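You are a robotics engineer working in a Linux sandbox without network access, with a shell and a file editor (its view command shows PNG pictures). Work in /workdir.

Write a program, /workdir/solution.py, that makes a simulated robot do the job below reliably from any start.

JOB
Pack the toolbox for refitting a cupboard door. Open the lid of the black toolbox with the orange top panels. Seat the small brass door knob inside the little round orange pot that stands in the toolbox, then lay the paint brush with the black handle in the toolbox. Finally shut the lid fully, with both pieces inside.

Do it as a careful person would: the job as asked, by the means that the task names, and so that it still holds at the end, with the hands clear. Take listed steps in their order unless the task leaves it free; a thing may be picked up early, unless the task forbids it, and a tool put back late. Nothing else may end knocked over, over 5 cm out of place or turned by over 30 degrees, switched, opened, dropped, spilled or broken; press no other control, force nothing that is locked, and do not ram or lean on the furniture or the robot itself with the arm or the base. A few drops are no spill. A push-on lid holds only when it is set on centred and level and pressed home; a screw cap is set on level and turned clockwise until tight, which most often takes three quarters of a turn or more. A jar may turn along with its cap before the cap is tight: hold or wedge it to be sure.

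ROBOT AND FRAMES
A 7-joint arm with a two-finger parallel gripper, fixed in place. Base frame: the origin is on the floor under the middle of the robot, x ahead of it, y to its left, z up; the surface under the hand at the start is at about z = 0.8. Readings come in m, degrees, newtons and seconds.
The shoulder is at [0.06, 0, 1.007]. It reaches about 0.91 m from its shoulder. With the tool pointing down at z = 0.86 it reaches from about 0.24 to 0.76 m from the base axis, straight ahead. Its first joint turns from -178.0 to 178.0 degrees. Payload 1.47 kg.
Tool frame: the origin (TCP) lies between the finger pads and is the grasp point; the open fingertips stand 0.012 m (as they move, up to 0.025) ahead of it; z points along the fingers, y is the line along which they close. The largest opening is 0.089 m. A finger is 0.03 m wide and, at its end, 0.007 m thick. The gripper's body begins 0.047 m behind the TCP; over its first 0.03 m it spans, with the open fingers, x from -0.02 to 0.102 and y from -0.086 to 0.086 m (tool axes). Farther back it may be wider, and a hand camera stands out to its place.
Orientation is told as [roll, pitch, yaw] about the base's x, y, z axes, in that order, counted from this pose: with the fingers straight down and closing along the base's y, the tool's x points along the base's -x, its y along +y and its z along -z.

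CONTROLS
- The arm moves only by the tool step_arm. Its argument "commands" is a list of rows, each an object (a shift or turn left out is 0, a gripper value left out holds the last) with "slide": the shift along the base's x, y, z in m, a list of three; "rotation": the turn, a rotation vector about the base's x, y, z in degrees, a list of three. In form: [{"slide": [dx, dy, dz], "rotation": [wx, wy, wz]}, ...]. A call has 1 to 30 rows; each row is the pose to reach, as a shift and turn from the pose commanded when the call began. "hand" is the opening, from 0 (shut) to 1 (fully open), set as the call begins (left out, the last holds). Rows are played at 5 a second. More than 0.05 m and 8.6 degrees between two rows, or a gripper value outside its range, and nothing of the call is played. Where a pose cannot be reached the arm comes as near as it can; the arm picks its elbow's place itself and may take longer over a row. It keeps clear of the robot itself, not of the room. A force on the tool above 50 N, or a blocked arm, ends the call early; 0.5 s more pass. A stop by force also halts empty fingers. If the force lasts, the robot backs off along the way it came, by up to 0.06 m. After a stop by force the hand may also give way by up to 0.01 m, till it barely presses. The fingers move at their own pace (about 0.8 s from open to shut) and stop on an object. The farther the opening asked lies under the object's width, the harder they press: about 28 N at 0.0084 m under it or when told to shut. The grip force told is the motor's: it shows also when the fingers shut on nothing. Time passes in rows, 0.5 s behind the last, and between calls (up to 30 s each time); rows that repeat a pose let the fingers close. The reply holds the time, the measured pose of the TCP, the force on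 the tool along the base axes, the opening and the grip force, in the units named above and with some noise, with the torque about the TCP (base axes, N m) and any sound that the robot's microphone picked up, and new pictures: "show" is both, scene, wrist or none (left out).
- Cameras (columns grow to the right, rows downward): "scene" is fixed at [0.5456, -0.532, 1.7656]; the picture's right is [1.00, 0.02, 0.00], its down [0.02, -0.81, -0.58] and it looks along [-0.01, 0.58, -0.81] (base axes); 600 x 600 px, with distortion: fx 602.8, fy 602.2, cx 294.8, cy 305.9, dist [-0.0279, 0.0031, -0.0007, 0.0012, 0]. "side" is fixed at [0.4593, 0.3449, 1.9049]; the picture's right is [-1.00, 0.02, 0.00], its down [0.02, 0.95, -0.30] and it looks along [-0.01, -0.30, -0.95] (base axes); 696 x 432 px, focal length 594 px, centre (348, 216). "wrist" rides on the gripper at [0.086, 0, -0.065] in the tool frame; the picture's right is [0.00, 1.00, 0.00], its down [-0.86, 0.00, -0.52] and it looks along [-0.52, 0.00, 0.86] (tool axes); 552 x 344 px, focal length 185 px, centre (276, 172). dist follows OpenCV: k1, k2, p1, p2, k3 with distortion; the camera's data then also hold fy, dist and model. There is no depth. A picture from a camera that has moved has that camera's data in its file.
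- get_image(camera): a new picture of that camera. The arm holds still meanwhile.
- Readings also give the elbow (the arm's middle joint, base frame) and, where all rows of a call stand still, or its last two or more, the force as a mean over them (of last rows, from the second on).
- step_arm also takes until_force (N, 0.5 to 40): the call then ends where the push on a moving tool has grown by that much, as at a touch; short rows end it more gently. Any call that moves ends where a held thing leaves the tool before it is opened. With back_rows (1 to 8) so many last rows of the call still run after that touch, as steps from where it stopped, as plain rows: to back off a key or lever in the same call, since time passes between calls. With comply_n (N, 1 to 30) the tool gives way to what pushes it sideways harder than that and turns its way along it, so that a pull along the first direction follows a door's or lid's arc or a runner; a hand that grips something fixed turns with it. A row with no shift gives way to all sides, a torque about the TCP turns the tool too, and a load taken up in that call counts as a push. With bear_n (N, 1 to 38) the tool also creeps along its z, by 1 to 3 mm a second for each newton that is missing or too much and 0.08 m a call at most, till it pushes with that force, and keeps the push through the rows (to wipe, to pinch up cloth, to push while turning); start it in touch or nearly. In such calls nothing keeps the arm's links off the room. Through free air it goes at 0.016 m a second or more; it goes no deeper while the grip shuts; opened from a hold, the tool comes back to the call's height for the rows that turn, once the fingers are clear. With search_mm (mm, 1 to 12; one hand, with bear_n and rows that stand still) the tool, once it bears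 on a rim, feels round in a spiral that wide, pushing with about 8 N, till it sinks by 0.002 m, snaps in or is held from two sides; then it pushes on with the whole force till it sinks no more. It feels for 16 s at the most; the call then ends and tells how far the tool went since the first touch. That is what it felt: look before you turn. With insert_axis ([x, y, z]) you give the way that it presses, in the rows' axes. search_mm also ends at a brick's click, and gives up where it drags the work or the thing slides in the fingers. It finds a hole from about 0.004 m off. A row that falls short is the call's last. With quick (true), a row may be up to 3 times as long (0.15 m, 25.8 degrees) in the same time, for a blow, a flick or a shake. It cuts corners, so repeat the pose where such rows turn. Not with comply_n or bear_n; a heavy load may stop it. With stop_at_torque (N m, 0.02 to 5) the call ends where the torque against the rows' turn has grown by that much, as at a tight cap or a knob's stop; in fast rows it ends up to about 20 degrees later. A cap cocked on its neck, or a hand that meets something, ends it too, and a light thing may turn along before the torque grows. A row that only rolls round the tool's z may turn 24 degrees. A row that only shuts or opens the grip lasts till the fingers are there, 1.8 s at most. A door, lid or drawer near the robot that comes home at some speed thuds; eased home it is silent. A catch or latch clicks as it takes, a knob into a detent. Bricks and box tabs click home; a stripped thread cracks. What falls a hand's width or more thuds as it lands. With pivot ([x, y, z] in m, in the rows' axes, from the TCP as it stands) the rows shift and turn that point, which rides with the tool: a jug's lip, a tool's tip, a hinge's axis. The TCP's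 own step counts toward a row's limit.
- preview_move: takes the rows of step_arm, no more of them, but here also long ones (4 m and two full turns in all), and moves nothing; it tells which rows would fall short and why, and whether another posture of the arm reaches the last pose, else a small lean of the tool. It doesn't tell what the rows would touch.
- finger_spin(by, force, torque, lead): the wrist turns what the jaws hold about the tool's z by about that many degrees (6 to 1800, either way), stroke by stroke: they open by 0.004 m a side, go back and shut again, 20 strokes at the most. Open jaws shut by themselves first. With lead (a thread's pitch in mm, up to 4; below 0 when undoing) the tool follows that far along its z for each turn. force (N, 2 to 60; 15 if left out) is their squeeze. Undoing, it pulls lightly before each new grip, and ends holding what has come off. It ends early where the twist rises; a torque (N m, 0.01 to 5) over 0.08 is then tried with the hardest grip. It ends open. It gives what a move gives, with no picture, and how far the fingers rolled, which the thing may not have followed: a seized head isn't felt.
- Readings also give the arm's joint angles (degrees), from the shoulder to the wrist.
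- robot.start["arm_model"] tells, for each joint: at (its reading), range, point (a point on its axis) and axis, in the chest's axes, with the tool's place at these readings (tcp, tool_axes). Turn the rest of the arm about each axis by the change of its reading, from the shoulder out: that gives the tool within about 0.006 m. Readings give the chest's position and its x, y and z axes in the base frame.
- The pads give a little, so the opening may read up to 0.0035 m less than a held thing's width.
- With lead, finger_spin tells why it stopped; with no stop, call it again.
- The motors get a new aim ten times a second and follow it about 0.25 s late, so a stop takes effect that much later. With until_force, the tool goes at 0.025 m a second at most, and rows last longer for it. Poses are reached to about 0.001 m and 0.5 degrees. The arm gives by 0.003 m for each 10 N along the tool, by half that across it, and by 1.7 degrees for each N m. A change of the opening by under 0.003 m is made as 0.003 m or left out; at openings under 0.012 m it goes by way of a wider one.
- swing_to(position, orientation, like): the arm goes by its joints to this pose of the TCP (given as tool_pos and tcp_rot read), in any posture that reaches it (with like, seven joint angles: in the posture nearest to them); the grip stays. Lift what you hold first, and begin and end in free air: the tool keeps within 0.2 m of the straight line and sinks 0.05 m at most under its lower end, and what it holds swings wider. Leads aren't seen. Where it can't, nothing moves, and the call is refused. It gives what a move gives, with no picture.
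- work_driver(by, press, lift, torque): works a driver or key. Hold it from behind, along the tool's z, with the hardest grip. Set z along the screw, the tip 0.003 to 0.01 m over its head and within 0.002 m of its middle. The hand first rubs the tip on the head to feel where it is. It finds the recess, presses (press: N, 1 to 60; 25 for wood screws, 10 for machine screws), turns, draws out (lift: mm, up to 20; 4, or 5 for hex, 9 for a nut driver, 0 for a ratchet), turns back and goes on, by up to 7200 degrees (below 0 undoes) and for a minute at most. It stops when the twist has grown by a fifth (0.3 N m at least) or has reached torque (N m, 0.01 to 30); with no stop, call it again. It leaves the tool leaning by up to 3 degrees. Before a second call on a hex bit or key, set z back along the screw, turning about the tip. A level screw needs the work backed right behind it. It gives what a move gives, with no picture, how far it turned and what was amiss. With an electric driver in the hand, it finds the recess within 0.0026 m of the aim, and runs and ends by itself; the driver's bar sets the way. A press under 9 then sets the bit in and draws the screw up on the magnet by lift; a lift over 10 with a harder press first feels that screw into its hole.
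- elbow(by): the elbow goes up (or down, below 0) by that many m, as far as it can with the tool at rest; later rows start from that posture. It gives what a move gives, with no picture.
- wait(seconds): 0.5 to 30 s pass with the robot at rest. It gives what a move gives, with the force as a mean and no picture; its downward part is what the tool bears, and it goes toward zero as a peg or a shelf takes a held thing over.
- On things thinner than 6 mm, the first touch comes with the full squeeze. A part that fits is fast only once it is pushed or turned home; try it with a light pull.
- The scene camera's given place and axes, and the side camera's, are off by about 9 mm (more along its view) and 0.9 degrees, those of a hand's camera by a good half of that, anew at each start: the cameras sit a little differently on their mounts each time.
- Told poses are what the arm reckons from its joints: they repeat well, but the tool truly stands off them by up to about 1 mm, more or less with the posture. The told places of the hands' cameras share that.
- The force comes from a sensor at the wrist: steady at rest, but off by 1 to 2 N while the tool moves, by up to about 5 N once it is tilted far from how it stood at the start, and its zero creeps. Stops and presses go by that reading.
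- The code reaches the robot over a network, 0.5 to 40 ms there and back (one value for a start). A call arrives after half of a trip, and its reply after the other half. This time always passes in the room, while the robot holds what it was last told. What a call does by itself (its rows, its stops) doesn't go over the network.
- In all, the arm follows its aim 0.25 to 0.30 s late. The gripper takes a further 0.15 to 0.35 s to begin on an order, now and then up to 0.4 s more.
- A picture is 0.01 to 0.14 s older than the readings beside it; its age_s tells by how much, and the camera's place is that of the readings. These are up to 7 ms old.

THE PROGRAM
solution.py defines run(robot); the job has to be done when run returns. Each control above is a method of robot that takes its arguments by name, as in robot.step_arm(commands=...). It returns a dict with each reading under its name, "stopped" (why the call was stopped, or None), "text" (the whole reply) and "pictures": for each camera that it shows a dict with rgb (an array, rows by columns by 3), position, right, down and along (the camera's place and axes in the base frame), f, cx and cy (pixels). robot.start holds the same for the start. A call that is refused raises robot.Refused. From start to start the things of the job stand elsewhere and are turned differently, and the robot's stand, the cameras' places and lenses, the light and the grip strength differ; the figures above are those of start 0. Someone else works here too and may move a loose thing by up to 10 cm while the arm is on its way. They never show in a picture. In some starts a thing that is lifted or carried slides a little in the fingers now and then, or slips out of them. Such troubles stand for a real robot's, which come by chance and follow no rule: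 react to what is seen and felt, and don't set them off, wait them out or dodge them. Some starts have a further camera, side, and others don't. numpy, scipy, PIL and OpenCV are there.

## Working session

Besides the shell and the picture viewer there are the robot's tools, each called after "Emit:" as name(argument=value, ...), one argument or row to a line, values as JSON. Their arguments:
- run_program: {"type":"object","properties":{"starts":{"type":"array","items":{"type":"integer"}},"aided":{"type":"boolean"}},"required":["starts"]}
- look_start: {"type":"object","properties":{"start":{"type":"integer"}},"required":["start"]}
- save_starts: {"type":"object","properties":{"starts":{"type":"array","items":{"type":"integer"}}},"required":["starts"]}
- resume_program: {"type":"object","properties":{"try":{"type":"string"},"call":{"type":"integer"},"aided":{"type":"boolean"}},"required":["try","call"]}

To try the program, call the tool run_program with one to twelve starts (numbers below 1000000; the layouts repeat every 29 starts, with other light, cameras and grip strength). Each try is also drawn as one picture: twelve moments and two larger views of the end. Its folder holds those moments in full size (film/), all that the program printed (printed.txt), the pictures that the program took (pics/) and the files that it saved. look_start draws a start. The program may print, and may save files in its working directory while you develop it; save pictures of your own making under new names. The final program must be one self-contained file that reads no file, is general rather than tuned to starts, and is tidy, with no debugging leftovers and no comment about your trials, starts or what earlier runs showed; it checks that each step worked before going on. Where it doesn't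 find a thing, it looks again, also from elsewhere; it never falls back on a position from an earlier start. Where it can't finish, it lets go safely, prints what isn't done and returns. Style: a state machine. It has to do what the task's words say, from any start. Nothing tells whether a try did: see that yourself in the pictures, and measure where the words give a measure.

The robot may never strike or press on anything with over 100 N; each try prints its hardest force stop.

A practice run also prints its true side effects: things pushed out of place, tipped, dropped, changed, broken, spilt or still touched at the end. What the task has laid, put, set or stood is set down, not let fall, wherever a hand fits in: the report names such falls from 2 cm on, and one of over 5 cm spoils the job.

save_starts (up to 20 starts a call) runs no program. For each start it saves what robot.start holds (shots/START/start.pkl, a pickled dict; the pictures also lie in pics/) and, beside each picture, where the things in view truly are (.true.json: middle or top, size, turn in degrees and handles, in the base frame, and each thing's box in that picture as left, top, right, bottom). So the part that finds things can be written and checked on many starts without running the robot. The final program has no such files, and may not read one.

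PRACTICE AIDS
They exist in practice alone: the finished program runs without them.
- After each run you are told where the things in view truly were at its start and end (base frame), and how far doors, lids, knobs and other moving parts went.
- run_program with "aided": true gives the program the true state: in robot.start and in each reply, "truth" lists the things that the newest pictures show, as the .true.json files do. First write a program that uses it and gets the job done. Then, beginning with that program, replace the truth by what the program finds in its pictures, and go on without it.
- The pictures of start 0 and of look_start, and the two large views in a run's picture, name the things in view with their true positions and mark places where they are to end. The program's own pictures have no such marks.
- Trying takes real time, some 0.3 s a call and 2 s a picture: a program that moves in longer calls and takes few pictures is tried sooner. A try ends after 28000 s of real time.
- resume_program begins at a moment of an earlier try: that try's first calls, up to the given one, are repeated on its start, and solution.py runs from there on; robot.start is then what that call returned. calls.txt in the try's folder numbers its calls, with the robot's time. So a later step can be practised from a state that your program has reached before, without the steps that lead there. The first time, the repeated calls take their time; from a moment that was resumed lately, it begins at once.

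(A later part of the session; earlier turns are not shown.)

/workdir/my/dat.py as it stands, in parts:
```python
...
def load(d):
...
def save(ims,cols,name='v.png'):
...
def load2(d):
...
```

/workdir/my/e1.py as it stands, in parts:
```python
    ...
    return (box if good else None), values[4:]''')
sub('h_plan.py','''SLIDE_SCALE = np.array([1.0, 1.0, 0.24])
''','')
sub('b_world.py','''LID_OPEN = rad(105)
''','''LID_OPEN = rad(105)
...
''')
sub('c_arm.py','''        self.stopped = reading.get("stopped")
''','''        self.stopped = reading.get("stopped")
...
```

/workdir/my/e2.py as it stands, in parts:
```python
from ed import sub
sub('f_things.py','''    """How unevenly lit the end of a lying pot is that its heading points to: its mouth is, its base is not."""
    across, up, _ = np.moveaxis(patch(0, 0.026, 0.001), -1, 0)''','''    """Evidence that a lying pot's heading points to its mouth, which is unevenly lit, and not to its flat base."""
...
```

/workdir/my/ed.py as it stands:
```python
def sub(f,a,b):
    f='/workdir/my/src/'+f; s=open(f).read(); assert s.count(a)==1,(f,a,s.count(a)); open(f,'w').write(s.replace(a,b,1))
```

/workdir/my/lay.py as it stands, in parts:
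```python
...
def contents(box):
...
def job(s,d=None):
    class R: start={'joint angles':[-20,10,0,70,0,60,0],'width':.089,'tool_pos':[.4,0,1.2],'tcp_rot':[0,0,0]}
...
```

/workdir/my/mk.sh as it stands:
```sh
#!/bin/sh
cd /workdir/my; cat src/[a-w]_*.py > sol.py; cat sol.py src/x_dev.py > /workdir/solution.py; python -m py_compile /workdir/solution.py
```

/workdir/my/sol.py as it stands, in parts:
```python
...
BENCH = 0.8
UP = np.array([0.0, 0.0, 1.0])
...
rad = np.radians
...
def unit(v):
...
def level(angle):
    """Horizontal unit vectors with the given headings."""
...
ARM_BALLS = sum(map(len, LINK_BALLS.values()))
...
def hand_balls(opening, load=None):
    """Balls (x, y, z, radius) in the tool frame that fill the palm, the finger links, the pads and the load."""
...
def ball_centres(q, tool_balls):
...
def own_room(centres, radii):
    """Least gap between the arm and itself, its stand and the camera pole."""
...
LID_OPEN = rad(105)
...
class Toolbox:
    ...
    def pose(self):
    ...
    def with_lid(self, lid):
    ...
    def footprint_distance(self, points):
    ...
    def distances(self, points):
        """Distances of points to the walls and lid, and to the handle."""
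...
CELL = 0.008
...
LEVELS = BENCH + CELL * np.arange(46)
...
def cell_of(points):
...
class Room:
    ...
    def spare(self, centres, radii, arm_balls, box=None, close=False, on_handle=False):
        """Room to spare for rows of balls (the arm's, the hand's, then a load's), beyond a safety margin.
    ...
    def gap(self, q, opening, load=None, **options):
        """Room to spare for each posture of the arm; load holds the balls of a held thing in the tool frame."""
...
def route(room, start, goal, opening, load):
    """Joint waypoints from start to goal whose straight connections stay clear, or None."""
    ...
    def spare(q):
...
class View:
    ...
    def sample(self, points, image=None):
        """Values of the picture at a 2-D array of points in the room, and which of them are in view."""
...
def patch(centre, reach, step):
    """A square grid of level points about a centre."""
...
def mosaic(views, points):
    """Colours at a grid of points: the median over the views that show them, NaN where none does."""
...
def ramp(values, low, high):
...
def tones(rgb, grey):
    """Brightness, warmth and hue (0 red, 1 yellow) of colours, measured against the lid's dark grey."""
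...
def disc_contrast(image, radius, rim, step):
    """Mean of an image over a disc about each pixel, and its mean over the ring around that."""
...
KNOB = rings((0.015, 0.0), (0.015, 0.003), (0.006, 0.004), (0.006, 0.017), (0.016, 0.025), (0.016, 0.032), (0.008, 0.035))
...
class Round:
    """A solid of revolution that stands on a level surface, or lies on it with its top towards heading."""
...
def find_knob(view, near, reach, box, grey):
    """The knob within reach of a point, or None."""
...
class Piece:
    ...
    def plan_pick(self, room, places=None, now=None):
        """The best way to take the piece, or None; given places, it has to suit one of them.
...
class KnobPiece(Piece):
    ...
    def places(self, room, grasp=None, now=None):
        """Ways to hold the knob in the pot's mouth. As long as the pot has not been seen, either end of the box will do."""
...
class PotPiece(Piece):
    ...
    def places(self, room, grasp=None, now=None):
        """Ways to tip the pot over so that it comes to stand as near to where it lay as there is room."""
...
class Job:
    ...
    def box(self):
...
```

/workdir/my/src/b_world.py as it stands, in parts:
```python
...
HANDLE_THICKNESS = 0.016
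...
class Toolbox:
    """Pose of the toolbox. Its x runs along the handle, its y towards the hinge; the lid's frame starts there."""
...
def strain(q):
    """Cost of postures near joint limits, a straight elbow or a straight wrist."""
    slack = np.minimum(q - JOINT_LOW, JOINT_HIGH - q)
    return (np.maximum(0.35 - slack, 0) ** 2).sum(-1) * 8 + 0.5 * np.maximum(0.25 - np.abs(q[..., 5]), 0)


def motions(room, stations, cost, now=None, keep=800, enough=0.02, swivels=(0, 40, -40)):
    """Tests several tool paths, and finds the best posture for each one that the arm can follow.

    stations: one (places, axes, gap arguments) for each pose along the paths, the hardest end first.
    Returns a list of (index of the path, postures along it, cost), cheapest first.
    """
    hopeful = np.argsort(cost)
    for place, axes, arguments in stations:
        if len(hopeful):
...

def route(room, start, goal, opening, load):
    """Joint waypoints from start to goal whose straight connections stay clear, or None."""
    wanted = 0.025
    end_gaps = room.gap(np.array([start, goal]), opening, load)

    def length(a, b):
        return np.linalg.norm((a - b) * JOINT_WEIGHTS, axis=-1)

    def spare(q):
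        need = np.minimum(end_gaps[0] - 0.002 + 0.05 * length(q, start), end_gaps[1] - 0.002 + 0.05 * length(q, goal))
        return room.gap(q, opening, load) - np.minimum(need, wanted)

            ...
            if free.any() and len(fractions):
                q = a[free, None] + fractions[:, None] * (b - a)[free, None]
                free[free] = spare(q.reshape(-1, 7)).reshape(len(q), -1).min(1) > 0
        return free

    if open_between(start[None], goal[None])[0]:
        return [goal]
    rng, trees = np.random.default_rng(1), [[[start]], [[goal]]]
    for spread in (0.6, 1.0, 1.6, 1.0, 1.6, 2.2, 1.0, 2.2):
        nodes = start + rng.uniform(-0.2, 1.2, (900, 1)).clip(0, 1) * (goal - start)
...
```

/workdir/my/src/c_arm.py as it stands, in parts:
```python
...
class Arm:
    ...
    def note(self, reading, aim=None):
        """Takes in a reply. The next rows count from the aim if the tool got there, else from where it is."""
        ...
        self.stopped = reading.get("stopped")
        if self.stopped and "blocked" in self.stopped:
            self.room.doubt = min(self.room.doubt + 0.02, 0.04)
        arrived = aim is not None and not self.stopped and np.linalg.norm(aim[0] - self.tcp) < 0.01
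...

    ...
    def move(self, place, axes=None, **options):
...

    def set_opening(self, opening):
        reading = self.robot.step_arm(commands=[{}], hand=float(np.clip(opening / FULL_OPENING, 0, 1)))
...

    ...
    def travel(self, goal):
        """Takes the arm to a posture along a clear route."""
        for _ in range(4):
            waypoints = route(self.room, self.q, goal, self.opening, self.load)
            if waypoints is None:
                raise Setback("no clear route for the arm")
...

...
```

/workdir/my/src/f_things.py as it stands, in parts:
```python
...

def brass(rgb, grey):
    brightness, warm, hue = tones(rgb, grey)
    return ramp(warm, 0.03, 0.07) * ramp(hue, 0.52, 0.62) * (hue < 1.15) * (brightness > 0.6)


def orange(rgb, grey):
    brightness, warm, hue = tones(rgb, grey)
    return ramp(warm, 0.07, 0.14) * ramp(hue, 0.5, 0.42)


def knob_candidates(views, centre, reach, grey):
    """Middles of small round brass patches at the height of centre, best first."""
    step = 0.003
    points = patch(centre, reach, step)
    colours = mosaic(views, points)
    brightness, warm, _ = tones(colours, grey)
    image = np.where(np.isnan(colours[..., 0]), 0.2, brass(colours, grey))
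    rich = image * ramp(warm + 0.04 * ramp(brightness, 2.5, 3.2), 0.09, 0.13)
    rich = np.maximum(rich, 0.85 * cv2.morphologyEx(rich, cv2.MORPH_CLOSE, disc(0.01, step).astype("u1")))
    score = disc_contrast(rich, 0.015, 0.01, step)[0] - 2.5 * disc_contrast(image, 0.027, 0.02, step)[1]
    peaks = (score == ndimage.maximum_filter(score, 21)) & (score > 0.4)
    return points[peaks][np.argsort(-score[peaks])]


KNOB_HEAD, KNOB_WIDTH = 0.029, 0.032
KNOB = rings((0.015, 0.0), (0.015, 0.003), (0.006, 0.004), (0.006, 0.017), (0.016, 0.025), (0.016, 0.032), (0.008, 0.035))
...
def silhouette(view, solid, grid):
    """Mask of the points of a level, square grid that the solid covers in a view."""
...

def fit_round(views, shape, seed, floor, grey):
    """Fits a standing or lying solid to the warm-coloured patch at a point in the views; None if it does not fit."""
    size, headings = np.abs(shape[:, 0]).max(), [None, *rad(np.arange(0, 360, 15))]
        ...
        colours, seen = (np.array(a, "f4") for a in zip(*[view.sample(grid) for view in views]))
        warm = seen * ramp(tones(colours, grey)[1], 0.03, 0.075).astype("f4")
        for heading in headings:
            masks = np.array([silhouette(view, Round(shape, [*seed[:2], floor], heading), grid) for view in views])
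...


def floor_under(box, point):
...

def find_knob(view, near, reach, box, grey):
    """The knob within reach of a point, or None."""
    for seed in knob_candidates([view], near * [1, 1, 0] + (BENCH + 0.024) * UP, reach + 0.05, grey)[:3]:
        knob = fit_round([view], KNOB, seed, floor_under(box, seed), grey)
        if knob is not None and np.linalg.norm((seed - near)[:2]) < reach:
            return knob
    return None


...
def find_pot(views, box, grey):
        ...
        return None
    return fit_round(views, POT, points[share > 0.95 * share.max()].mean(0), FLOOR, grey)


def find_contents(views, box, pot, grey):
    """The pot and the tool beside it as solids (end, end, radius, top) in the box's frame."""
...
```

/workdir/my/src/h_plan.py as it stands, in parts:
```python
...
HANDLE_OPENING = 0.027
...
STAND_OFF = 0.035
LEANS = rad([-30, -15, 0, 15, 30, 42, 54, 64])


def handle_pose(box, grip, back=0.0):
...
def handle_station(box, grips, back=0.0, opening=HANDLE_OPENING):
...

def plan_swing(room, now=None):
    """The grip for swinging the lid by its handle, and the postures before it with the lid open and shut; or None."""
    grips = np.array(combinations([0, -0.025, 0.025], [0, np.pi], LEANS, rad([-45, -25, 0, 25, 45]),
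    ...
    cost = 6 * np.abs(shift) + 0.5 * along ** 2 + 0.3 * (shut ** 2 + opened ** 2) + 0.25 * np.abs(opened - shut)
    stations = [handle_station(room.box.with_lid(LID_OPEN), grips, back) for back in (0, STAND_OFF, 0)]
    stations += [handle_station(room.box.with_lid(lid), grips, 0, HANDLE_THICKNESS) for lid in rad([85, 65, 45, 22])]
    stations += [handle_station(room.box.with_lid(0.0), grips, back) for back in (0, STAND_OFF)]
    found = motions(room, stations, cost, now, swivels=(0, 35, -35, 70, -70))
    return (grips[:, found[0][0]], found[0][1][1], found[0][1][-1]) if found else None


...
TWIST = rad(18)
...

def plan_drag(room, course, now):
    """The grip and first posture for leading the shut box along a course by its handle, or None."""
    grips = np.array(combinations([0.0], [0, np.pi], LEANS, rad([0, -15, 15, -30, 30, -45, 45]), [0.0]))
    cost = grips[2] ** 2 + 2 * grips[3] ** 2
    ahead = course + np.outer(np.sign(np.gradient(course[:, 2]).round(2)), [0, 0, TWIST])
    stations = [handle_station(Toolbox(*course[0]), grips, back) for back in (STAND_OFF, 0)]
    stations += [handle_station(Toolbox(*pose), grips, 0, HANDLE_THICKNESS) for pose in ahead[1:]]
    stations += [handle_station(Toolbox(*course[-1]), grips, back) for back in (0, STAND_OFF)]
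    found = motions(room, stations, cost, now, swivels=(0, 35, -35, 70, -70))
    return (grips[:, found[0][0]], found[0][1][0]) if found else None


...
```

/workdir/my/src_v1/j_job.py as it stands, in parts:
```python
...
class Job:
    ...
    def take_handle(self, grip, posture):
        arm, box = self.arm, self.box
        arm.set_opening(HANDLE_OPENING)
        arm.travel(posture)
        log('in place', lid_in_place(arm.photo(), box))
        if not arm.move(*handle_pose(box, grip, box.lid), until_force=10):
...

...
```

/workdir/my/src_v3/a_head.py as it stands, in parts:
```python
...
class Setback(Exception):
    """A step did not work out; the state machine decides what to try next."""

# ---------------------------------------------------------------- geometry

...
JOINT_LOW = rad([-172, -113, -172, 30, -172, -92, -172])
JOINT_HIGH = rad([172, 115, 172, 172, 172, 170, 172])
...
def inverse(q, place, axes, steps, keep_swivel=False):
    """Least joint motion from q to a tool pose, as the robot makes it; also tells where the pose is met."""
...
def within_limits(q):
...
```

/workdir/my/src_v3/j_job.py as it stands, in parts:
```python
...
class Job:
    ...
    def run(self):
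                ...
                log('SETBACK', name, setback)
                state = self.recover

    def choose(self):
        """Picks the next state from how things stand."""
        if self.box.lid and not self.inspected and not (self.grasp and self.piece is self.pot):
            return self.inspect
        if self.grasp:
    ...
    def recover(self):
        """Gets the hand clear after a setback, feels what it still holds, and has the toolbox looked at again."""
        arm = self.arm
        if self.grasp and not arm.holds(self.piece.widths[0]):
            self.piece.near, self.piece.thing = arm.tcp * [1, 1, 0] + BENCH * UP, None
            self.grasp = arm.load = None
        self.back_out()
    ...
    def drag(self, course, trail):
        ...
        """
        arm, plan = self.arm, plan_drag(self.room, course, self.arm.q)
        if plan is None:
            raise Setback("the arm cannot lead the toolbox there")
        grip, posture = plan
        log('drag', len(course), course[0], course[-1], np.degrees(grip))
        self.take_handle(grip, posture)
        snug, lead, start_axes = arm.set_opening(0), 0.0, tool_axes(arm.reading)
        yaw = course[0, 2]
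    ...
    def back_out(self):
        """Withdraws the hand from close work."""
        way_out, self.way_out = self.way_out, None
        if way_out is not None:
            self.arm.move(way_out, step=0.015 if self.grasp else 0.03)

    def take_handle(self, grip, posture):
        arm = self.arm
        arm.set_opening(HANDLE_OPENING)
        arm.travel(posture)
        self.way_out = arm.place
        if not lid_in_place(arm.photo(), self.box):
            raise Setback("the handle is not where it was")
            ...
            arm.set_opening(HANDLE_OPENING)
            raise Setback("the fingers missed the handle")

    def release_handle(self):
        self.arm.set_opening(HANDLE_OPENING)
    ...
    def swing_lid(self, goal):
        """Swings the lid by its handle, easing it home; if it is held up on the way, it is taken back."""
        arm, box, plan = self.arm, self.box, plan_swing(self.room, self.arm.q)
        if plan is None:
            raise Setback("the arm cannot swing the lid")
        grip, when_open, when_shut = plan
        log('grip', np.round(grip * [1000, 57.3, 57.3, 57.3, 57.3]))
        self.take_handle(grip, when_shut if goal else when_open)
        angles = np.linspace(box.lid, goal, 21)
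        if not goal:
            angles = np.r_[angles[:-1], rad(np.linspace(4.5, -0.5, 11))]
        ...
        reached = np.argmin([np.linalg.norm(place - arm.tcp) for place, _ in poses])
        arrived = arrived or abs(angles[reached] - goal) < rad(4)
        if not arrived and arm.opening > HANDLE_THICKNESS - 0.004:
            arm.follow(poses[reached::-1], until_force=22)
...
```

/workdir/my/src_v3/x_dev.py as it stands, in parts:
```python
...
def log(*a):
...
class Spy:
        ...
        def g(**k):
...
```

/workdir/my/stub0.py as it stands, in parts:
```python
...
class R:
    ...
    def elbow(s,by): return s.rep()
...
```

View /workdir/my/v.png

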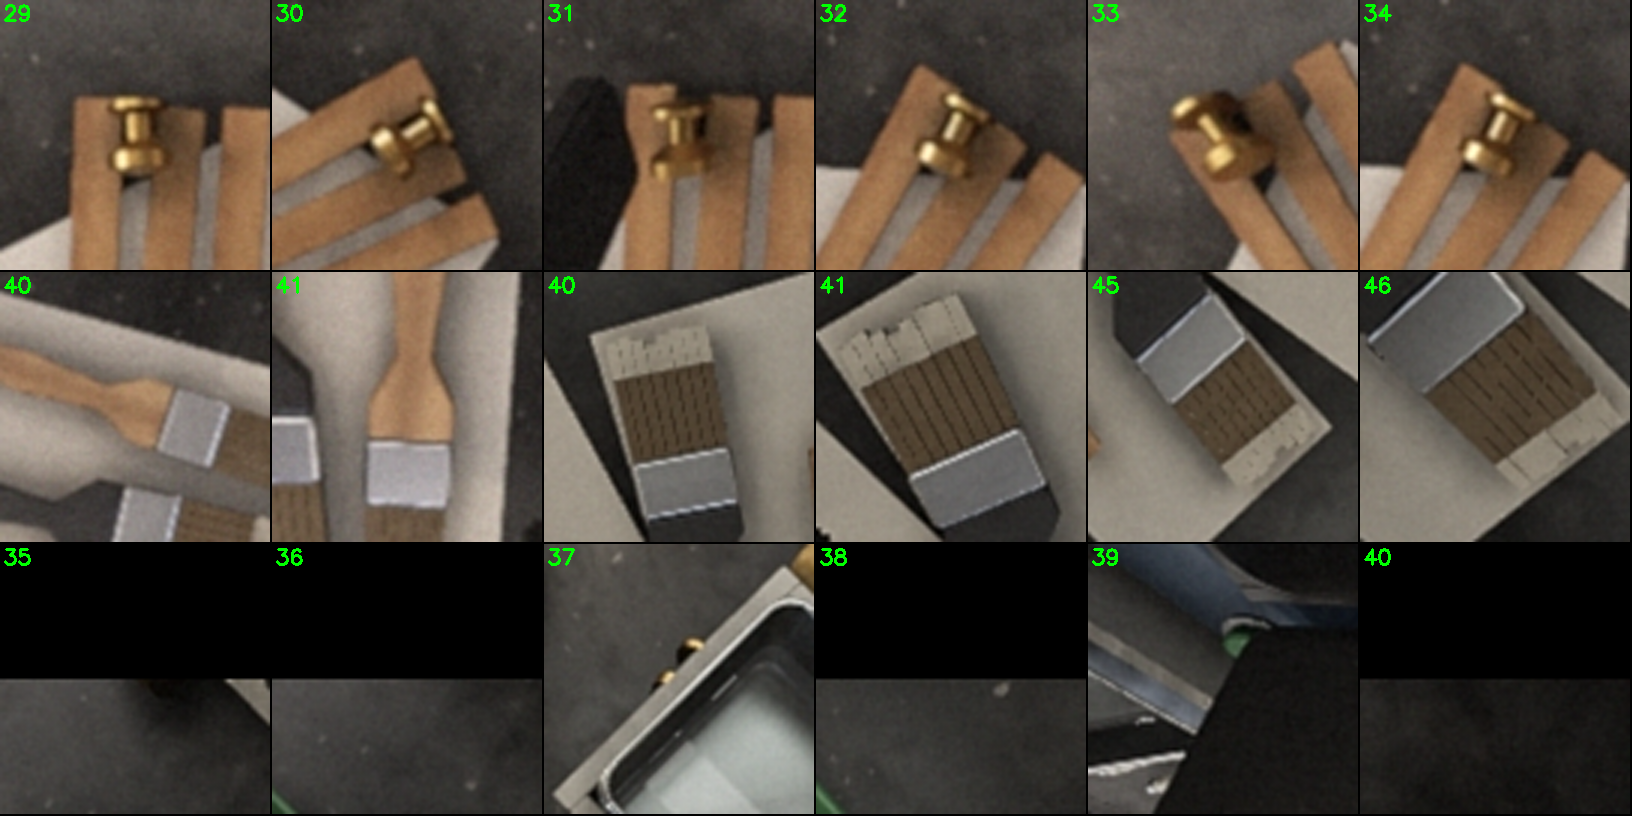

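```bash
cd /workdir/my; cat > t53.py <<'E'
from lay import *
V,D=load2('/workdir/runs/024_start90'); J=job(3,'/workdir/runs/024_start90'); J.room.box=J.box.with_lid(LID_OPEN); J.room.pot,J.room.contents=contents(J.box)
q=rad(V[25].reading['joint angles']); R=J.room; p=J.knob; p.thing=Round(KNOB,[.439,-.715,.8])
m=p.plan_pick(R,p.places(R),q); print(m.cost,np.degrees(m.posture).round(),np.degrees(q),m.place,m.above)
print(R.gap(np.array([q,m.posture]),.089,None),R.gap(np.array([q,m.posture]),m.opening,None))
c,r=ball_centres(m.posture[None],hand_balls(.089)); z=c[...,2]; layer=np.clip(np.rint((z-BENCH)/CELL),0,len(LEVELS)-1).astype(int)
print((R.field[cell_of(c)+(layer,)]+np.maximum(z-LEVELS[-1],0)-r).round(3))
t=time.time(); print(route(R,q,m.posture,.089,None),time.time()-t)
H=R.heights; im=cv2.applyColorMap(((H-BENCH)/0.25*255).clip(0,255).astype('u1'),cv2.COLORMAP_JET)[...,::-1].copy(); im=cv2.resize(im,None,fx=3,fy=3,interpolation=0)
for a,b in zip(c[0],r): i,j=cell_of(a); cv2.circle(im,(int(3*j),int(3*i)),int(3*b/CELL),(255,255,255),1)
save([im[::-1]],1)
E
OMP_NUM_THREADS=1 python t53.py
```

```text
2.710495141285022 [-63.  46.  -1.  66.  14.  38. -77.] [-61.6  23.7  -1.3  94.2   3.9  31.   -5.5] [ 0.433  -0.7083  0.8441] [ 0.4202 -0.694   0.932 ]
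[0.0259 0.0129] [0.0259 0.0129]
[[0.171 0.132 0.13  0.147 0.136 0.115 0.135 0.16  0.169 0.17  0.176 0.184 0.19  0.172 0.145 0.172 0.19  0.198 0.22  0.181 0.209 0.178 0.137 0.113 0.121 0.159 0.143
  0.141 0.173 0.183 0.188 0.171 0.128 0.113 0.082 0.112 0.115 0.099 0.112 0.071 0.074 0.057 0.063]]
None 2.7193474769592285
```

View /workdir/my/v.png

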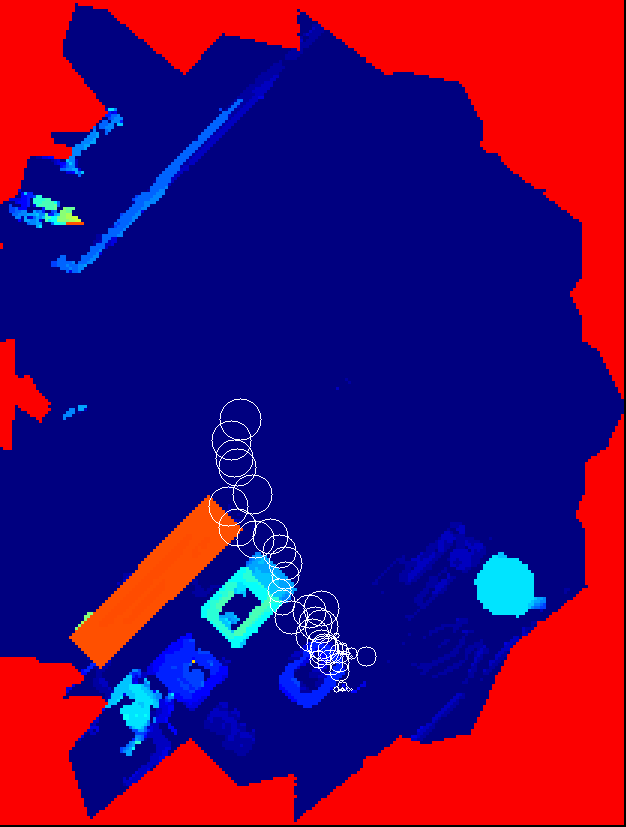

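```bash
cd /workdir/my; cat >> t53.py <<'E'
Q=np.linspace(q,m.posture,12); c,r=ball_centres(Q,hand_balls(.089)); print(R.spare(c,r,ARM_BALLS),own_room(c,r))
b,h=R.box.distances(c); print((b-r).min(1),(b-r).argmin(1)); print(R.box.pose())
E
OMP_NUM_THREADS=1 python t53.py | tail -6
```

```text
[[0.171 0.132 0.13  0.147 0.136 0.115 0.135 0.16  0.169 0.17  0.176 0.184 0.19  0.172 0.145 0.172 0.19  0.198 0.22  0.181 0.209 0.178 0.137 0.113 0.121 0.159 0.143
  0.141 0.173 0.183 0.188 0.171 0.128 0.113 0.082 0.112 0.115 0.099 0.112 0.071 0.074 0.057 0.063]]
None 2.711357593536377
[0.0259 0.0243 0.0229 0.0215 0.0201 0.0189 0.0177 0.0166 0.0155 0.0146 0.0137 0.0129] [0.1276 0.1277 0.1279 0.128  0.1281 0.1282 0.1283 0.1284 0.1285 0.1285 0.1286 0.1287]
[0.0359 0.0343 0.0329 0.0315 0.0301 0.0289 0.0277 0.0266 0.0255 0.0246 0.0237 0.0229] [0 0 0 0 0 0 0 0 0 0 0 0]
[ 0.4547 -0.179   0.1669]
```

```bash
cd /workdir/my; cat > e3.py <<'E'
from ed import sub
sub('b_world.py','''def route(room, start, goal, opening, load):
    """Joint waypoints from start to goal whose straight connections stay clear, or None."""
    wanted = 0.025
''','''def can_follow(room, q, stations):
    """Whether the arm stays clear on its way through the stations of one path, if it starts in this very posture."""
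    q = q[None]
    for place, axes, arguments in stations:
        q, met = inverse(q, place, axes, 4)
        if not (met & within_limits(q) & (room.gap(q, **arguments) > -0.003))[0]:
            return False
    return True


def route(room, start, goal, opening, load, wanted):
    """Joint waypoints from start to goal whose straight connections keep the wanted gap, or None."""
''')
sub('b_world.py','(0.6, 1.0, 1.6, 1.0, 1.6, 2.2, 1.0, 2.2)','(0.6, 1.0, 1.6, 1.0, 2.2)')
sub('b_world.py','''    """Cost of postures near joint limits, a straight elbow or a straight wrist."""
    slack = np.minimum(q - JOINT_LOW, JOINT_HIGH - q)
    return (np.maximum(0.35 - slack, 0) ** 2).sum(-1) * 8 + 0.5 * np.maximum(0.25 - np.abs(q[..., 5]), 0)
''','''    """Cost of postures near joint limits, or with a straight shoulder, elbow or wrist."""
    slack = np.minimum(q - JOINT_LOW, JOINT_HIGH - q)
    straight = 3 * np.maximum(0.09 - np.abs(q[..., 1]), 0) + 0.5 * np.maximum(0.25 - np.abs(q[..., 5]), 0)
    return 8 * (np.maximum(0.35 - slack, 0) ** 2).sum(-1) + straight
''')
sub('c_arm.py','''            waypoints = route(self.room, self.q, goal, self.opening, self.load)
            if waypoints is None:''','''            routes = (route(self.room, self.q, goal, self.opening, self.load, gap) for gap in (0.025, 0.012, 0.004))
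            waypoints = next(filter(None, routes), None)
            if waypoints is None:''')
sub('c_arm.py','''        if self.stopped and "blocked" in self.stopped:
            self.room.doubt''','''        self.blocked = "blocked" in (self.stopped or "")
        if self.blocked:
            self.room.doubt''')
sub('c_arm.py','''    def set_opening(self''','''    def withdraw(self, place, step):
        """Moves straight to a place; where a link is blocked, the elbow is moved aside. Tells whether it got there."""
        for nudge in (0.03, -0.06, 0.0):
            if self.move(place, step=step) or np.linalg.norm(self.tcp - place) < 0.012:
                return True
            if self.blocked and nudge:
                self.note(self.robot.elbow(by=nudge))
        return False

    def set_opening(self''')
sub('h_plan.py','''def plan_swing(room, now=None):
    """The grip for swinging the lid by its handle, and the postures before it with the lid open and shut; or None."""''',
'''def handle_stations(boxes, grips):
    """Stations for taking the handle, leading it through these poses of the toolbox and letting go."""
    return ([handle_station(boxes[0], grips, back) for back in (STAND_OFF, 0)]
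            + [handle_station(box, grips, 0, HANDLE_THICKNESS) for box in boxes[1:-1]]
            + [handle_station(boxes[-1], grips, back) for back in (0, STAND_OFF)])


def plan_swing(room, now=None):
    """Ways to swing the lid from where it stands, best first: a grip on the handle and the posture before it."""''')
sub('h_plan.py','''    stations = [handle_station(room.box.with_lid(LID_OPEN), grips, back) for back in (0, STAND_OFF, 0)]
    stations += [handle_station(room.box.with_lid(lid), grips, 0, HANDLE_THICKNESS) for lid in rad([85, 65, 45, 22])]
    stations += [handle_station(room.box.with_lid(0.0), grips, back) for back in (0, STAND_OFF)]
    found = motions(room, stations, cost, now, swivels=(0, 35, -35, 70, -70))
    return (grips[:, found[0][0]], found[0][1][1], found[0][1][-1]) if found else None
''','''    boxes = [room.box.with_lid(lid) for lid in np.linspace(LID_OPEN, 0, 6)]
    stations = [handle_station(boxes[0], grips)] + handle_stations(boxes, grips)
    return [(grips[:, index], track[1 if room.box.lid else -1]) for index, track, _ in motions(room, stations, cost, now, SWIVELS)]
''')
sub('h_plan.py','''LEANS = rad([-30, -15, 0, 15, 30, 42, 54, 64])
''','''LEANS = rad([-30, -15, 0, 15, 30, 42, 54, 64])
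SWIVELS = (0, 35, -35, 70, -70)
''')
sub('b_world.py','def motions(room, stations, cost, now=None, keep=800, enough=0.02, swivels=(0, 40, -40)):','def motions(room, stations, cost, now=None, swivels=(0, 40, -40), enough=0.02, keep=800):')
sub('h_plan.py','''    """The grip and first posture for leading the shut box along a course by its handle, or None."""''','''    """Ways to lead the shut box along a course, best first: a grip on the handle and the posture before it."""''')
sub('h_plan.py','''    ahead = course + np.outer(np.sign(np.gradient(course[:, 2]).round(2)), [0, 0, TWIST])
    stations = [handle_station(Toolbox(*course[0]), grips, back) for back in (STAND_OFF, 0)]
    stations += [handle_station(Toolbox(*pose), grips, 0, HANDLE_THICKNESS) for pose in ahead[1:]]
    stations += [handle_station(Toolbox(*course[-1]), grips, back) for back in (0, STAND_OFF)]
    found = motions(room, stations, cost, now, swivels=(0, 35, -35, 70, -70))
    return (grips[:, found[0][0]], found[0][1][0]) if found else None
''','''    stations = handle_stations(with_twist(course), grips)
    return [(grips[:, index], track[0]) for index, track, _ in motions(room, stations, cost, now, SWIVELS)]
''')
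sub('h_plan.py','''def plan_drag(''','''def with_twist(course):
    """The toolbox along a course as the hand has to aim it: turned ahead, since it lags behind."""
    ahead = course + np.outer(np.sign(np.gradient(course[:, 2]).round(2)), [0, 0, TWIST])
    return [Toolbox(*pose) for pose in (course[0], *ahead[1:], course[-1])]


def plan_drag(''')
sub('j_job.py','''        arm, plan = self.arm, plan_drag(self.room, course, self.arm.q)
        if plan is None:
            raise Setback("the arm cannot lead the toolbox there")
        grip, posture = plan
        log('drag', len(course), course[0], course[-1], np.degrees(grip))
        self.take_handle(grip, posture)
''','''        arm = self.arm
        grip = self.take_handle(plan_drag(self.room, course, arm.q), with_twist(course))
        log('drag', len(course), course[0], course[-1])
''')
sub('j_job.py','''        way_out, self.way_out = self.way_out, None
        if way_out is not None:
            self.arm.move(way_out, step=0.015 if self.grasp else 0.03)

    def take_handle(self, grip, posture):
        arm = self.arm
        arm.set_opening(HANDLE_OPENING)
        arm.travel(posture)
        self.way_out = arm.place
''','''        if self.way_out is not None and not self.arm.withdraw(self.way_out, 0.015 if self.grasp else 0.03):
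            raise Stuck("the hand cannot be withdrawn")
        self.way_out = None

    def take_handle(self, plans, boxes):
        """Takes the handle in a way that lets the arm lead it through these poses of the toolbox; returns the grip."""
        arm = self.arm
        arm.set_opening(HANDLE_OPENING)
        for grip, posture in plans[:6]:
            arm.travel(posture)
            log('grip', np.round(grip * [1000, 57.3, 57.3, 57.3, 57.3]), 'off', np.degrees(np.abs(arm.q - posture).max()).round())
            if can_follow(self.room, arm.q, handle_stations(boxes, grip[:, None])):
                break
        else:
            raise Setback("the arm cannot lead the handle all the way")
        self.way_out = arm.place
''')
sub('j_job.py','''            raise Setback("the fingers missed the handle")
''','''            raise Setback("the fingers missed the handle")
        return grip
''')
sub('j_job.py','''        arm, box, plan = self.arm, self.box, plan_swing(self.room, self.arm.q)
        if plan is None:
            raise Setback("the arm cannot swing the lid")
        grip, when_open, when_shut = plan
        log('grip', np.round(grip * [1000, 57.3, 57.3, 57.3, 57.3]))
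        self.take_handle(grip, when_shut if goal else when_open)
        angles = np.linspace(box.lid, goal, 21)
''','''        arm, box = self.arm, self.box
        angles = np.linspace(box.lid, goal, 21)
        grip = self.take_handle(plan_swing(self.room, arm.q), [box.with_lid(lid) for lid in angles])
''')
sub('j_job.py','''        arrived = arrived or abs(angles[reached] - goal) < rad(4)
''','''        arrived = arrived or abs(angles[reached] - goal) < rad(4) and not arm.blocked
''')
sub('j_job.py','''                state = self.recover

''','''                state = self.recover
            except Stuck as reason:
                print("%s: %s" % (name, reason))
                state = self.finish

''')
sub('a_head.py','''# ---------------------------------------------------------------- geometry''','''class Stuck(Exception):
    """The arm cannot go on without dragging something along."""


# ---------------------------------------------------------------- geometry''')
E
PYTHONPATH=. python e3.py; ./mk.sh; cat > t54.py <<'E'
from lay import *
from multiprocessing import Pool
def one(s):
    J=job(s); c=pickle.load(open('/tmp/plan%d.pkl'%s,'rb'))[0]; o='%2d '%s
    for course in c:
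        P=plan_drag(J.room,course,J.arm.q); o+='drag %s '%''.join('+-'[not can_follow(J.room,q,handle_stations(with_twist(course),g[:,None]))] for g,q in P[:6]); J.room.box=Toolbox(*course[-1])
    for lid in (0.,LID_OPEN):
        J.room.box=J.box.with_lid(lid); P=plan_swing(J.room,J.arm.q); B=[J.box.with_lid(a) for a in np.linspace(lid,LID_OPEN-lid,21)]
        o+='%d %s q2 %d  '%(len(P),''.join('+-'[not can_follow(J.room,q,handle_stations(B,g[:,None]))] for g,q in P[:6]),np.degrees(P[0][1][1]) if P else 0)
    print(o,flush=True)
with Pool(2) as P: P.map(one,range(29),1)
E
OMP_NUM_THREADS=1 python t54.py | sort -n
```

```text
 0 drag ++++++ 130 ++++++ q2 25  130 ++++++ q2 54  
 1 drag ++++++ 29 ++++++ q2 44  29 ++++++ q2 13  
 2 254 ++++++ q2 5  254 ++++++ q2 64  
 3 163 ++++-+ q2 8  163 ++++++ q2 30  
 4 164 ++++++ q2 41  164 ++++++ q2 62  
 5 drag ++++++ 27 ++++++ q2 42  27 ++++++ q2 16  
 6 247 ++++++ q2 -29  247 ++++++ q2 45  
 7 27 ++++++ q2 -19  27 ++++++ q2 62  
 8 drag ++++++ 54 ++++++ q2 -37  54 ++++++ q2 69  
 9 drag ++++++ 137 ++++++ q2 23  137 ++++++ q2 54  
10 186 ++++++ q2 37  186 ++++++ q2 41  
11 20 ++++++ q2 -36  20 ++++++ q2 -67  
12 drag ++++++ 25 ++++++ q2 45  25 ++++++ q2 14  
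13 45 ++++++ q2 -30  45 ++++++ q2 53  
14 243 ++++++ q2 14  243 ++++++ q2 73  
15 144 ++++++ q2 -53  144 ++++++ q2 58  
16 95 ++++++ q2 -40  95 ++++++ q2 67  
17 drag ++++++ 45 ++++++ q2 -39  45 ++++++ q2 69  
18 60 +++++- q2 5  60 ++++++ q2 -39  
19 95 ++++++ q2 23  95 ++++++ q2 20  
20 277 ++++++ q2 11  277 ++++++ q2 72  
21 drag ++++++ 81 ++++++ q2 25  81 ++++++ q2 67  
22 65 ++++++ q2 -57  65 ++++++ q2 66  
23 drag ++++++ 19 ++++++ q2 -28  19 ++++++ q2 50  
24 drag ++++++ 27 ++++++ q2 44  27 ++++++ q2 15  
25 67 ++++++ q2 35  67 ++++++ q2 10  
26 151 ++++++ q2 37  151 ++++++ q2 50  
27 drag ++++++ 169 ++++++ q2 -12  169 ++++++ q2 59  
28 222 ++++++ q2 18  222 ++++++ q2 65  
```

```bash
cd /workdir/my; cat > mkset.py <<'E'
from dat import *
S=[]
for d in sorted(glob.glob('/workdir/runs/01[6-9]_*')+glob.glob('/workdir/runs/02*')):
    try: V,D=load2(d)
    except Exception as e: continue
    if D.get('grey') is None: continue
    for i,v in enumerate(V):
        if v.truth is None or v.state not in('fetch','prepare'): continue
        T=[t for t in v.truth if 'knob' in t['name']]; B=[t for t in v.truth if t['name']=='toolbox']
        box=(B[0]['centre'][0],B[0]['centre'][1],rad(B[0].get('yaw',0))) if B else (9.,9.,0.)
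        v.rgb=v.rgb.astype('u1'); S.append(dict(run=d.split('/')[-1],i=i,view=v,grey=D['grey'],knob=T[0] if T else None,box=box,truth=v.truth))
pickle.dump(S,open('/tmp/set.pkl','wb')); print(len(S),sum(s['knob'] is not None for s in S))
E
python mkset.py; cat > t55.py <<'E'
from dat import *
S=pickle.load(open('/tmp/set.pkl','rb')); ims=[]; seen=set()
for s in S:
    k=s['knob']; v=s['view']; v.rgb=v.rgb.astype('f4')
    if k is None or 'centre' not in k: continue
    p=np.array(k['centre']); 
    if not v.sample(p[None,None])[1][0,0] or np.linalg.norm(p-v.place)>.36 or np.linalg.norm(p-v.place)<.24: continue
    key=(s['run'],tuple((p*30).round()))
    if key in seen: continue
    seen.add(key)
    im=np.nan_to_num(mosaic([v],patch(p+.006*UP,.035,.0007))).clip(0,255).astype('u1'); ims.append(im)
print(len(ims)); save(ims[:112],14)
E
python t55.py
```

```text
305 305
45
```

View /workdir/my/v.png

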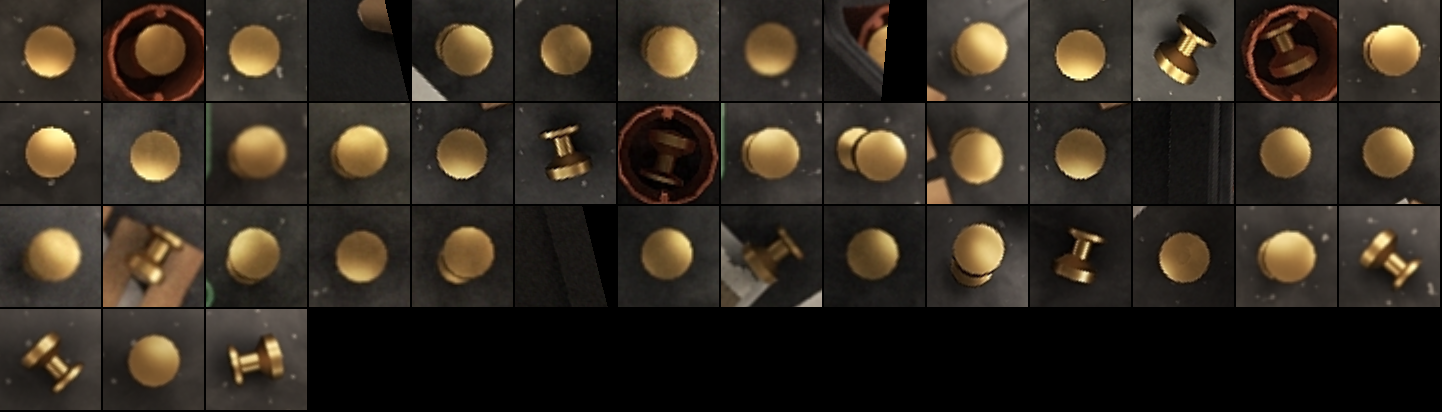

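```bash
cd /workdir/my; cat > t56.py <<'E'
from dat import *
S=pickle.load(open('/tmp/set.pkl','rb')); R={}
def add(name,v,P,grey):
    c,seen=v.sample(P[None]); 
    if not seen.all() or np.linalg.norm(P[0]-v.place)>.4: return
    b,w,h=tones(c[0],grey); m=w>.04
    if m.mean()<.6: return
    R.setdefault(name,[]).append([*np.percentile(b[m],[10,50,95]),*np.percentile(w[m],[50,90]),*np.percentile(h[m],[10,50,90]),np.log(np.percentile(b[m],97)/np.percentile(b[m],25))])
d=patch(0,.012,.001).reshape(-1,3); d=d[np.linalg.norm(d,axis=1)<.012]
for s in S:
    v=s['view']; v.rgb=v.rgb.astype('f4')
    for t in s['truth']:
        if 'centre' not in t: continue
        c=np.array(t['centre']); a=level(rad(t.get('yaw',0)))
        if 'knob' in t['name'] and c[2]<.822: add('up' if t['tilt']<20 else 'lying',v,c+d+(.017*UP if t['tilt']<20 else .008*UP),s['grey'])
        if 'stick' in t['name']:
            for k in (-.05,.05): add('stick',v,c+k*a+.6*d,s['grey'])
        if 'brush' in t['name'] and 'size' in t:
            for k in (.075,): add('bristle',v,c+k*a+d+.005*UP,s['grey'])
            add('woodhead',v,c+.008*a+d+.005*UP,s['grey'])
np.set_printoptions(precision=2)
print('b10 b50 b95 w50 w90 h10 h50 h90 gloss')
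for k,v in R.items(): print(k,len(v)); print(np.percentile(v,[2,20,50,80,98],axis=0))
E
python t56.py
```

```text
b10 b50 b95 w50 w90 h10 h50 h90 gloss
up 85
[[1.22 1.46 2.07 0.15 0.2  0.58 0.6  0.63 0.36]
 [1.47 1.73 2.67 0.18 0.21 0.6  0.62 0.7  0.49]
 [1.57 2.04 3.26 0.2  0.21 0.61 0.65 0.82 0.62]
 [1.68 2.51 3.57 0.21 0.22 0.61 0.73 0.88 0.73]
 [2.05 3.19 4.   0.21 0.22 0.65 0.81 0.91 0.89]]
stick 341
[[1.75 1.89 2.03 0.14 0.15 0.46 0.49 0.51 0.04]
 [2.05 2.16 2.27 0.16 0.16 0.48 0.51 0.53 0.06]
 [2.21 2.33 2.42 0.16 0.17 0.5  0.53 0.55 0.07]
 [2.39 2.5  2.61 0.17 0.18 0.53 0.56 0.58 0.09]
 [2.71 2.87 2.98 0.18 0.18 0.57 0.61 0.62 0.15]]
bristle 195
[[0.92 1.19 1.29 0.07 0.08 0.47 0.53 0.56 0.07]
 [1.13 1.33 1.43 0.09 0.1  0.51 0.55 0.58 0.1 ]
 [1.27 1.48 1.58 0.09 0.11 0.53 0.57 0.62 0.13]
 [1.44 1.61 1.75 0.1  0.12 0.54 0.6  0.66 0.16]
 [1.6  1.8  1.89 0.11 0.13 0.57 0.63 0.7  0.26]]
woodhead 87
[[1.66 1.8  2.05 0.12 0.13 0.43 0.47 0.5  0.16]
 [1.82 1.97 2.24 0.12 0.13 0.46 0.5  0.53 0.18]
 [1.98 2.13 2.45 0.13 0.14 0.48 0.51 0.54 0.19]
 [2.17 2.33 2.68 0.13 0.14 0.49 0.53 0.58 0.21]
 [2.37 2.55 2.9  0.14 0.15 0.52 0.57 0.63 0.24]]
lying 29
[[0.29 0.94 1.92 0.16 0.24 0.45 0.55 0.62 0.92]
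 [0.42 1.1  2.93 0.18 0.26 0.49 0.58 0.74 1.18]
 [0.54 1.35 3.42 0.2  0.27 0.52 0.6  0.81 1.31]
 [0.92 1.61 3.85 0.21 0.28 0.53 0.64 0.86 1.56]
 [1.07 2.27 4.35 0.23 0.31 0.56 0.69 0.89 1.89]]
```

```bash
cd /workdir/my; cat > t57.py <<'E'
from dat import *
from multiprocessing import Pool
S=pickle.load(open('/tmp/set.pkl','rb'))
def one(n):
    s=S[n]; v=copy.copy(s['view']); v.rgb=v.rgb.astype('f4'); box=Toolbox(*s['box'])
    d=v.axes@unit([0,np.tan(rad(0)),1]); d=unit(v.axes[:,2]+.0*v.axes[:,1]); c=v.place+d*(v.place[2]-.82)/-d[2]
    if d[2]>-.5: return None
    k=s['knob']; p=np.array(k['centre']); vis=v.sample(p[None,None])[1][0,0] and np.linalg.norm((p-c)[:2])<.19 and p[2]<.825 and box.footprint_distance(p)>0
    t=time.time(); f=find_knob(v,c,.2,box,s['grey']); t=time.time()-t
    e=None if f is None else np.linalg.norm((f.place-p)[:2])
    kind='miss' if f is None and vis else 'none' if f is None else 'false' if e>.03 else 'pose' if (e>.007 or f.upright!=(k['tilt']<20)) and p[2]<.825 else 'ok'
    return kind,n,s['run'],s['i'],e and round(e,4),k['tilt'],(p if f is None else f.place+.02*UP),t
with Pool(2) as P: R=[r for r in P.map(one,range(len(S))) if r]
print(Counter(r[0] for r in R),'time',np.mean([r[-1] for r in R]).round(2),'err',np.percentile([r[4] for r in R if r[0]=='ok'],[50,90]))
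ims=[]
for r in R:
    if r[0] in('miss','false','pose'):
        v=S[r[1]]['view']; v.rgb=v.rgb.astype('f4'); im=np.nan_to_num(mosaic([v],patch(r[6],.05,.0008))).clip(0,255).astype('u1').copy(); cv2.putText(im,'%s %d'%(r[0],r[1]),(2,12),0,.45,(0,255,0),1)
        if r[0]=='pose': cv2.putText(im,'%.0f'%(r[4]*1000),(2,120),0,.45,(0,255,0),1)
        ims.append(im)
if ims: save(ims,11)
E
OMP_NUM_THREADS=1 python t57.py
```

```text
Counter({'none': 169, 'ok': 99, 'false': 26, 'miss': 7, 'pose': 2}) time 0.03 err [0.0019 0.0034]
```

View /workdir/my/v.png

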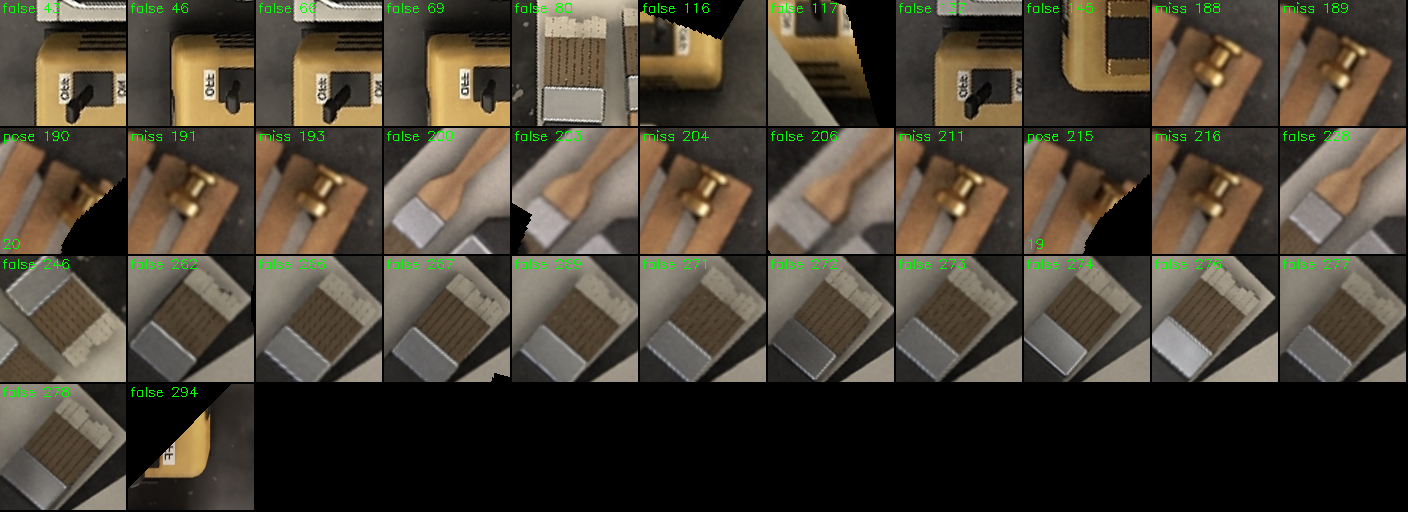

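```bash
cd /workdir/my; cat > e4.py <<'E'
from ed import sub
s=open('src/f_things.py').read()
a=s.index('def brass('); b=s.index('def orange(')
sub('f_things.py',s[a:b],'''def brass(rgb, grey):
    """How much richer and yellower than wood a colour is."""
    _, warm, hue = tones(rgb, grey)
    return ramp(warm + 0.3 * (np.minimum(hue, 0.9) - 0.55), 0.15, 0.24) * ramp(hue, 0.42, 0.5) * ramp(warm, 0.05, 0.08)


''')
a=s.index('def knob_candidates('); b=s.index('KNOB_HEAD, KNOB_WIDTH')
sub('f_things.py',s[a:b],'''def knob_candidates(views, centre, reach, grey):
    """Middles of small brass patches at the height of centre, best first."""
    step = 0.003
    points = patch(centre, reach, step)
    colours = mosaic(views, points)
    image = np.where(np.isnan(colours[..., 0]), 0.1, brass(colours, grey))
    score = disc_contrast(image, 0.015, 0.01, step)[0] - 2.5 * disc_contrast(image, 0.027, 0.02, step)[1]
    peaks = (score == ndimage.maximum_filter(score, 21)) & (score > 0.1)
    return points[peaks][np.argsort(-score[peaks])]


''')
sub('f_things.py','''def fit_round(views, shape, seed, floor, grey):
    """Fits a standing or lying solid to the warm-coloured patch at a point in the views; None if it does not fit."""''',
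'''def warm_patch(colours, outside, grey):
    return ramp(tones(colours, grey)[1], 0.03, 0.075)


def brass_patch(colours, outside, grey):
    """Warm-coloured points, less those that have the colour of any wood that lies around."""
    warm = warm_patch(colours, outside, grey)
    wood = colours[outside & (warm > 0.9)]
    if len(wood) < 0.1 * outside.sum():
        return warm
    change = np.log((colours + 5) / (np.median(wood, 0) + 5))
    shade = change.mean(-1, keepdims=True)
    tint = np.linalg.norm(change - shade, axis=-1)
    return warm * np.maximum(ramp(tint, 0.07, 0.14), ramp(np.abs(shade[..., 0] + 0.15), 0.35, 0.55))


def fit_round(views, shape, seed, floor, patch_of, grey):
    """Fits a standing or lying solid to the coloured patch at a point in the views; None if it does not fit."""''')
sub('f_things.py','''        warm = seen * ramp(tones(colours, grey)[1], 0.03, 0.075).astype("f4")
''','''        warm = seen * patch_of(colours, (seen > 0) & (radius > 1.7), grey).astype("f4")
''')
sub('f_things.py','''    for seed in knob_candidates([view], near * [1, 1, 0] + (BENCH + 0.024) * UP, reach + 0.05, grey)[:3]:
        knob = fit_round([view], KNOB, seed, floor_under(box, seed), grey)
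        if knob is not None and np.linalg.norm((seed - near)[:2]) < reach:
            return knob
''','''    for seed in knob_candidates([view], near * [1, 1, 0] + (BENCH + 0.024) * UP, reach + 0.05, grey)[:4]:
        knob = fit_round([view], KNOB, seed, floor_under(box, seed), brass_patch, grey)
        if knob is not None and np.linalg.norm((seed - near)[:2]) < reach and gloss(view, knob, grey) > 0.3:
            return knob
''')
sub('f_things.py','''def find_knob(''','''def gloss(view, knob, grey):
    """How far the highlights on a knob stand out from the rest of it; wood and paint have none."""
    grid = patch(knob.place + 0.024 * UP, 0.035, 0.001)
    colours, seen = view.sample(grid)
    brightness, warm, _ = tones(colours, grey)
    inside = brightness[seen & (warm > 0.04) & (cv2.erode(silhouette(view, knob, grid), np.ones((5, 5), "u1")) > 0)]
    return np.log(np.divide(*np.percentile(inside, [97, 25]))) if len(inside) > 50 else 0.0


def find_knob(''')
sub('f_things.py','FLOOR, grey)\n\n\ndef find_contents','FLOOR, warm_patch, grey)\n\n\ndef find_contents')
E
PYTHONPATH=. python e4.py; ./mk.sh; OMP_NUM_THREADS=1 python t57.py
```

```text
Counter({'none': 185, 'ok': 111, 'false': 5, 'miss': 2}) time 0.03 err [0.002  0.0037]
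```

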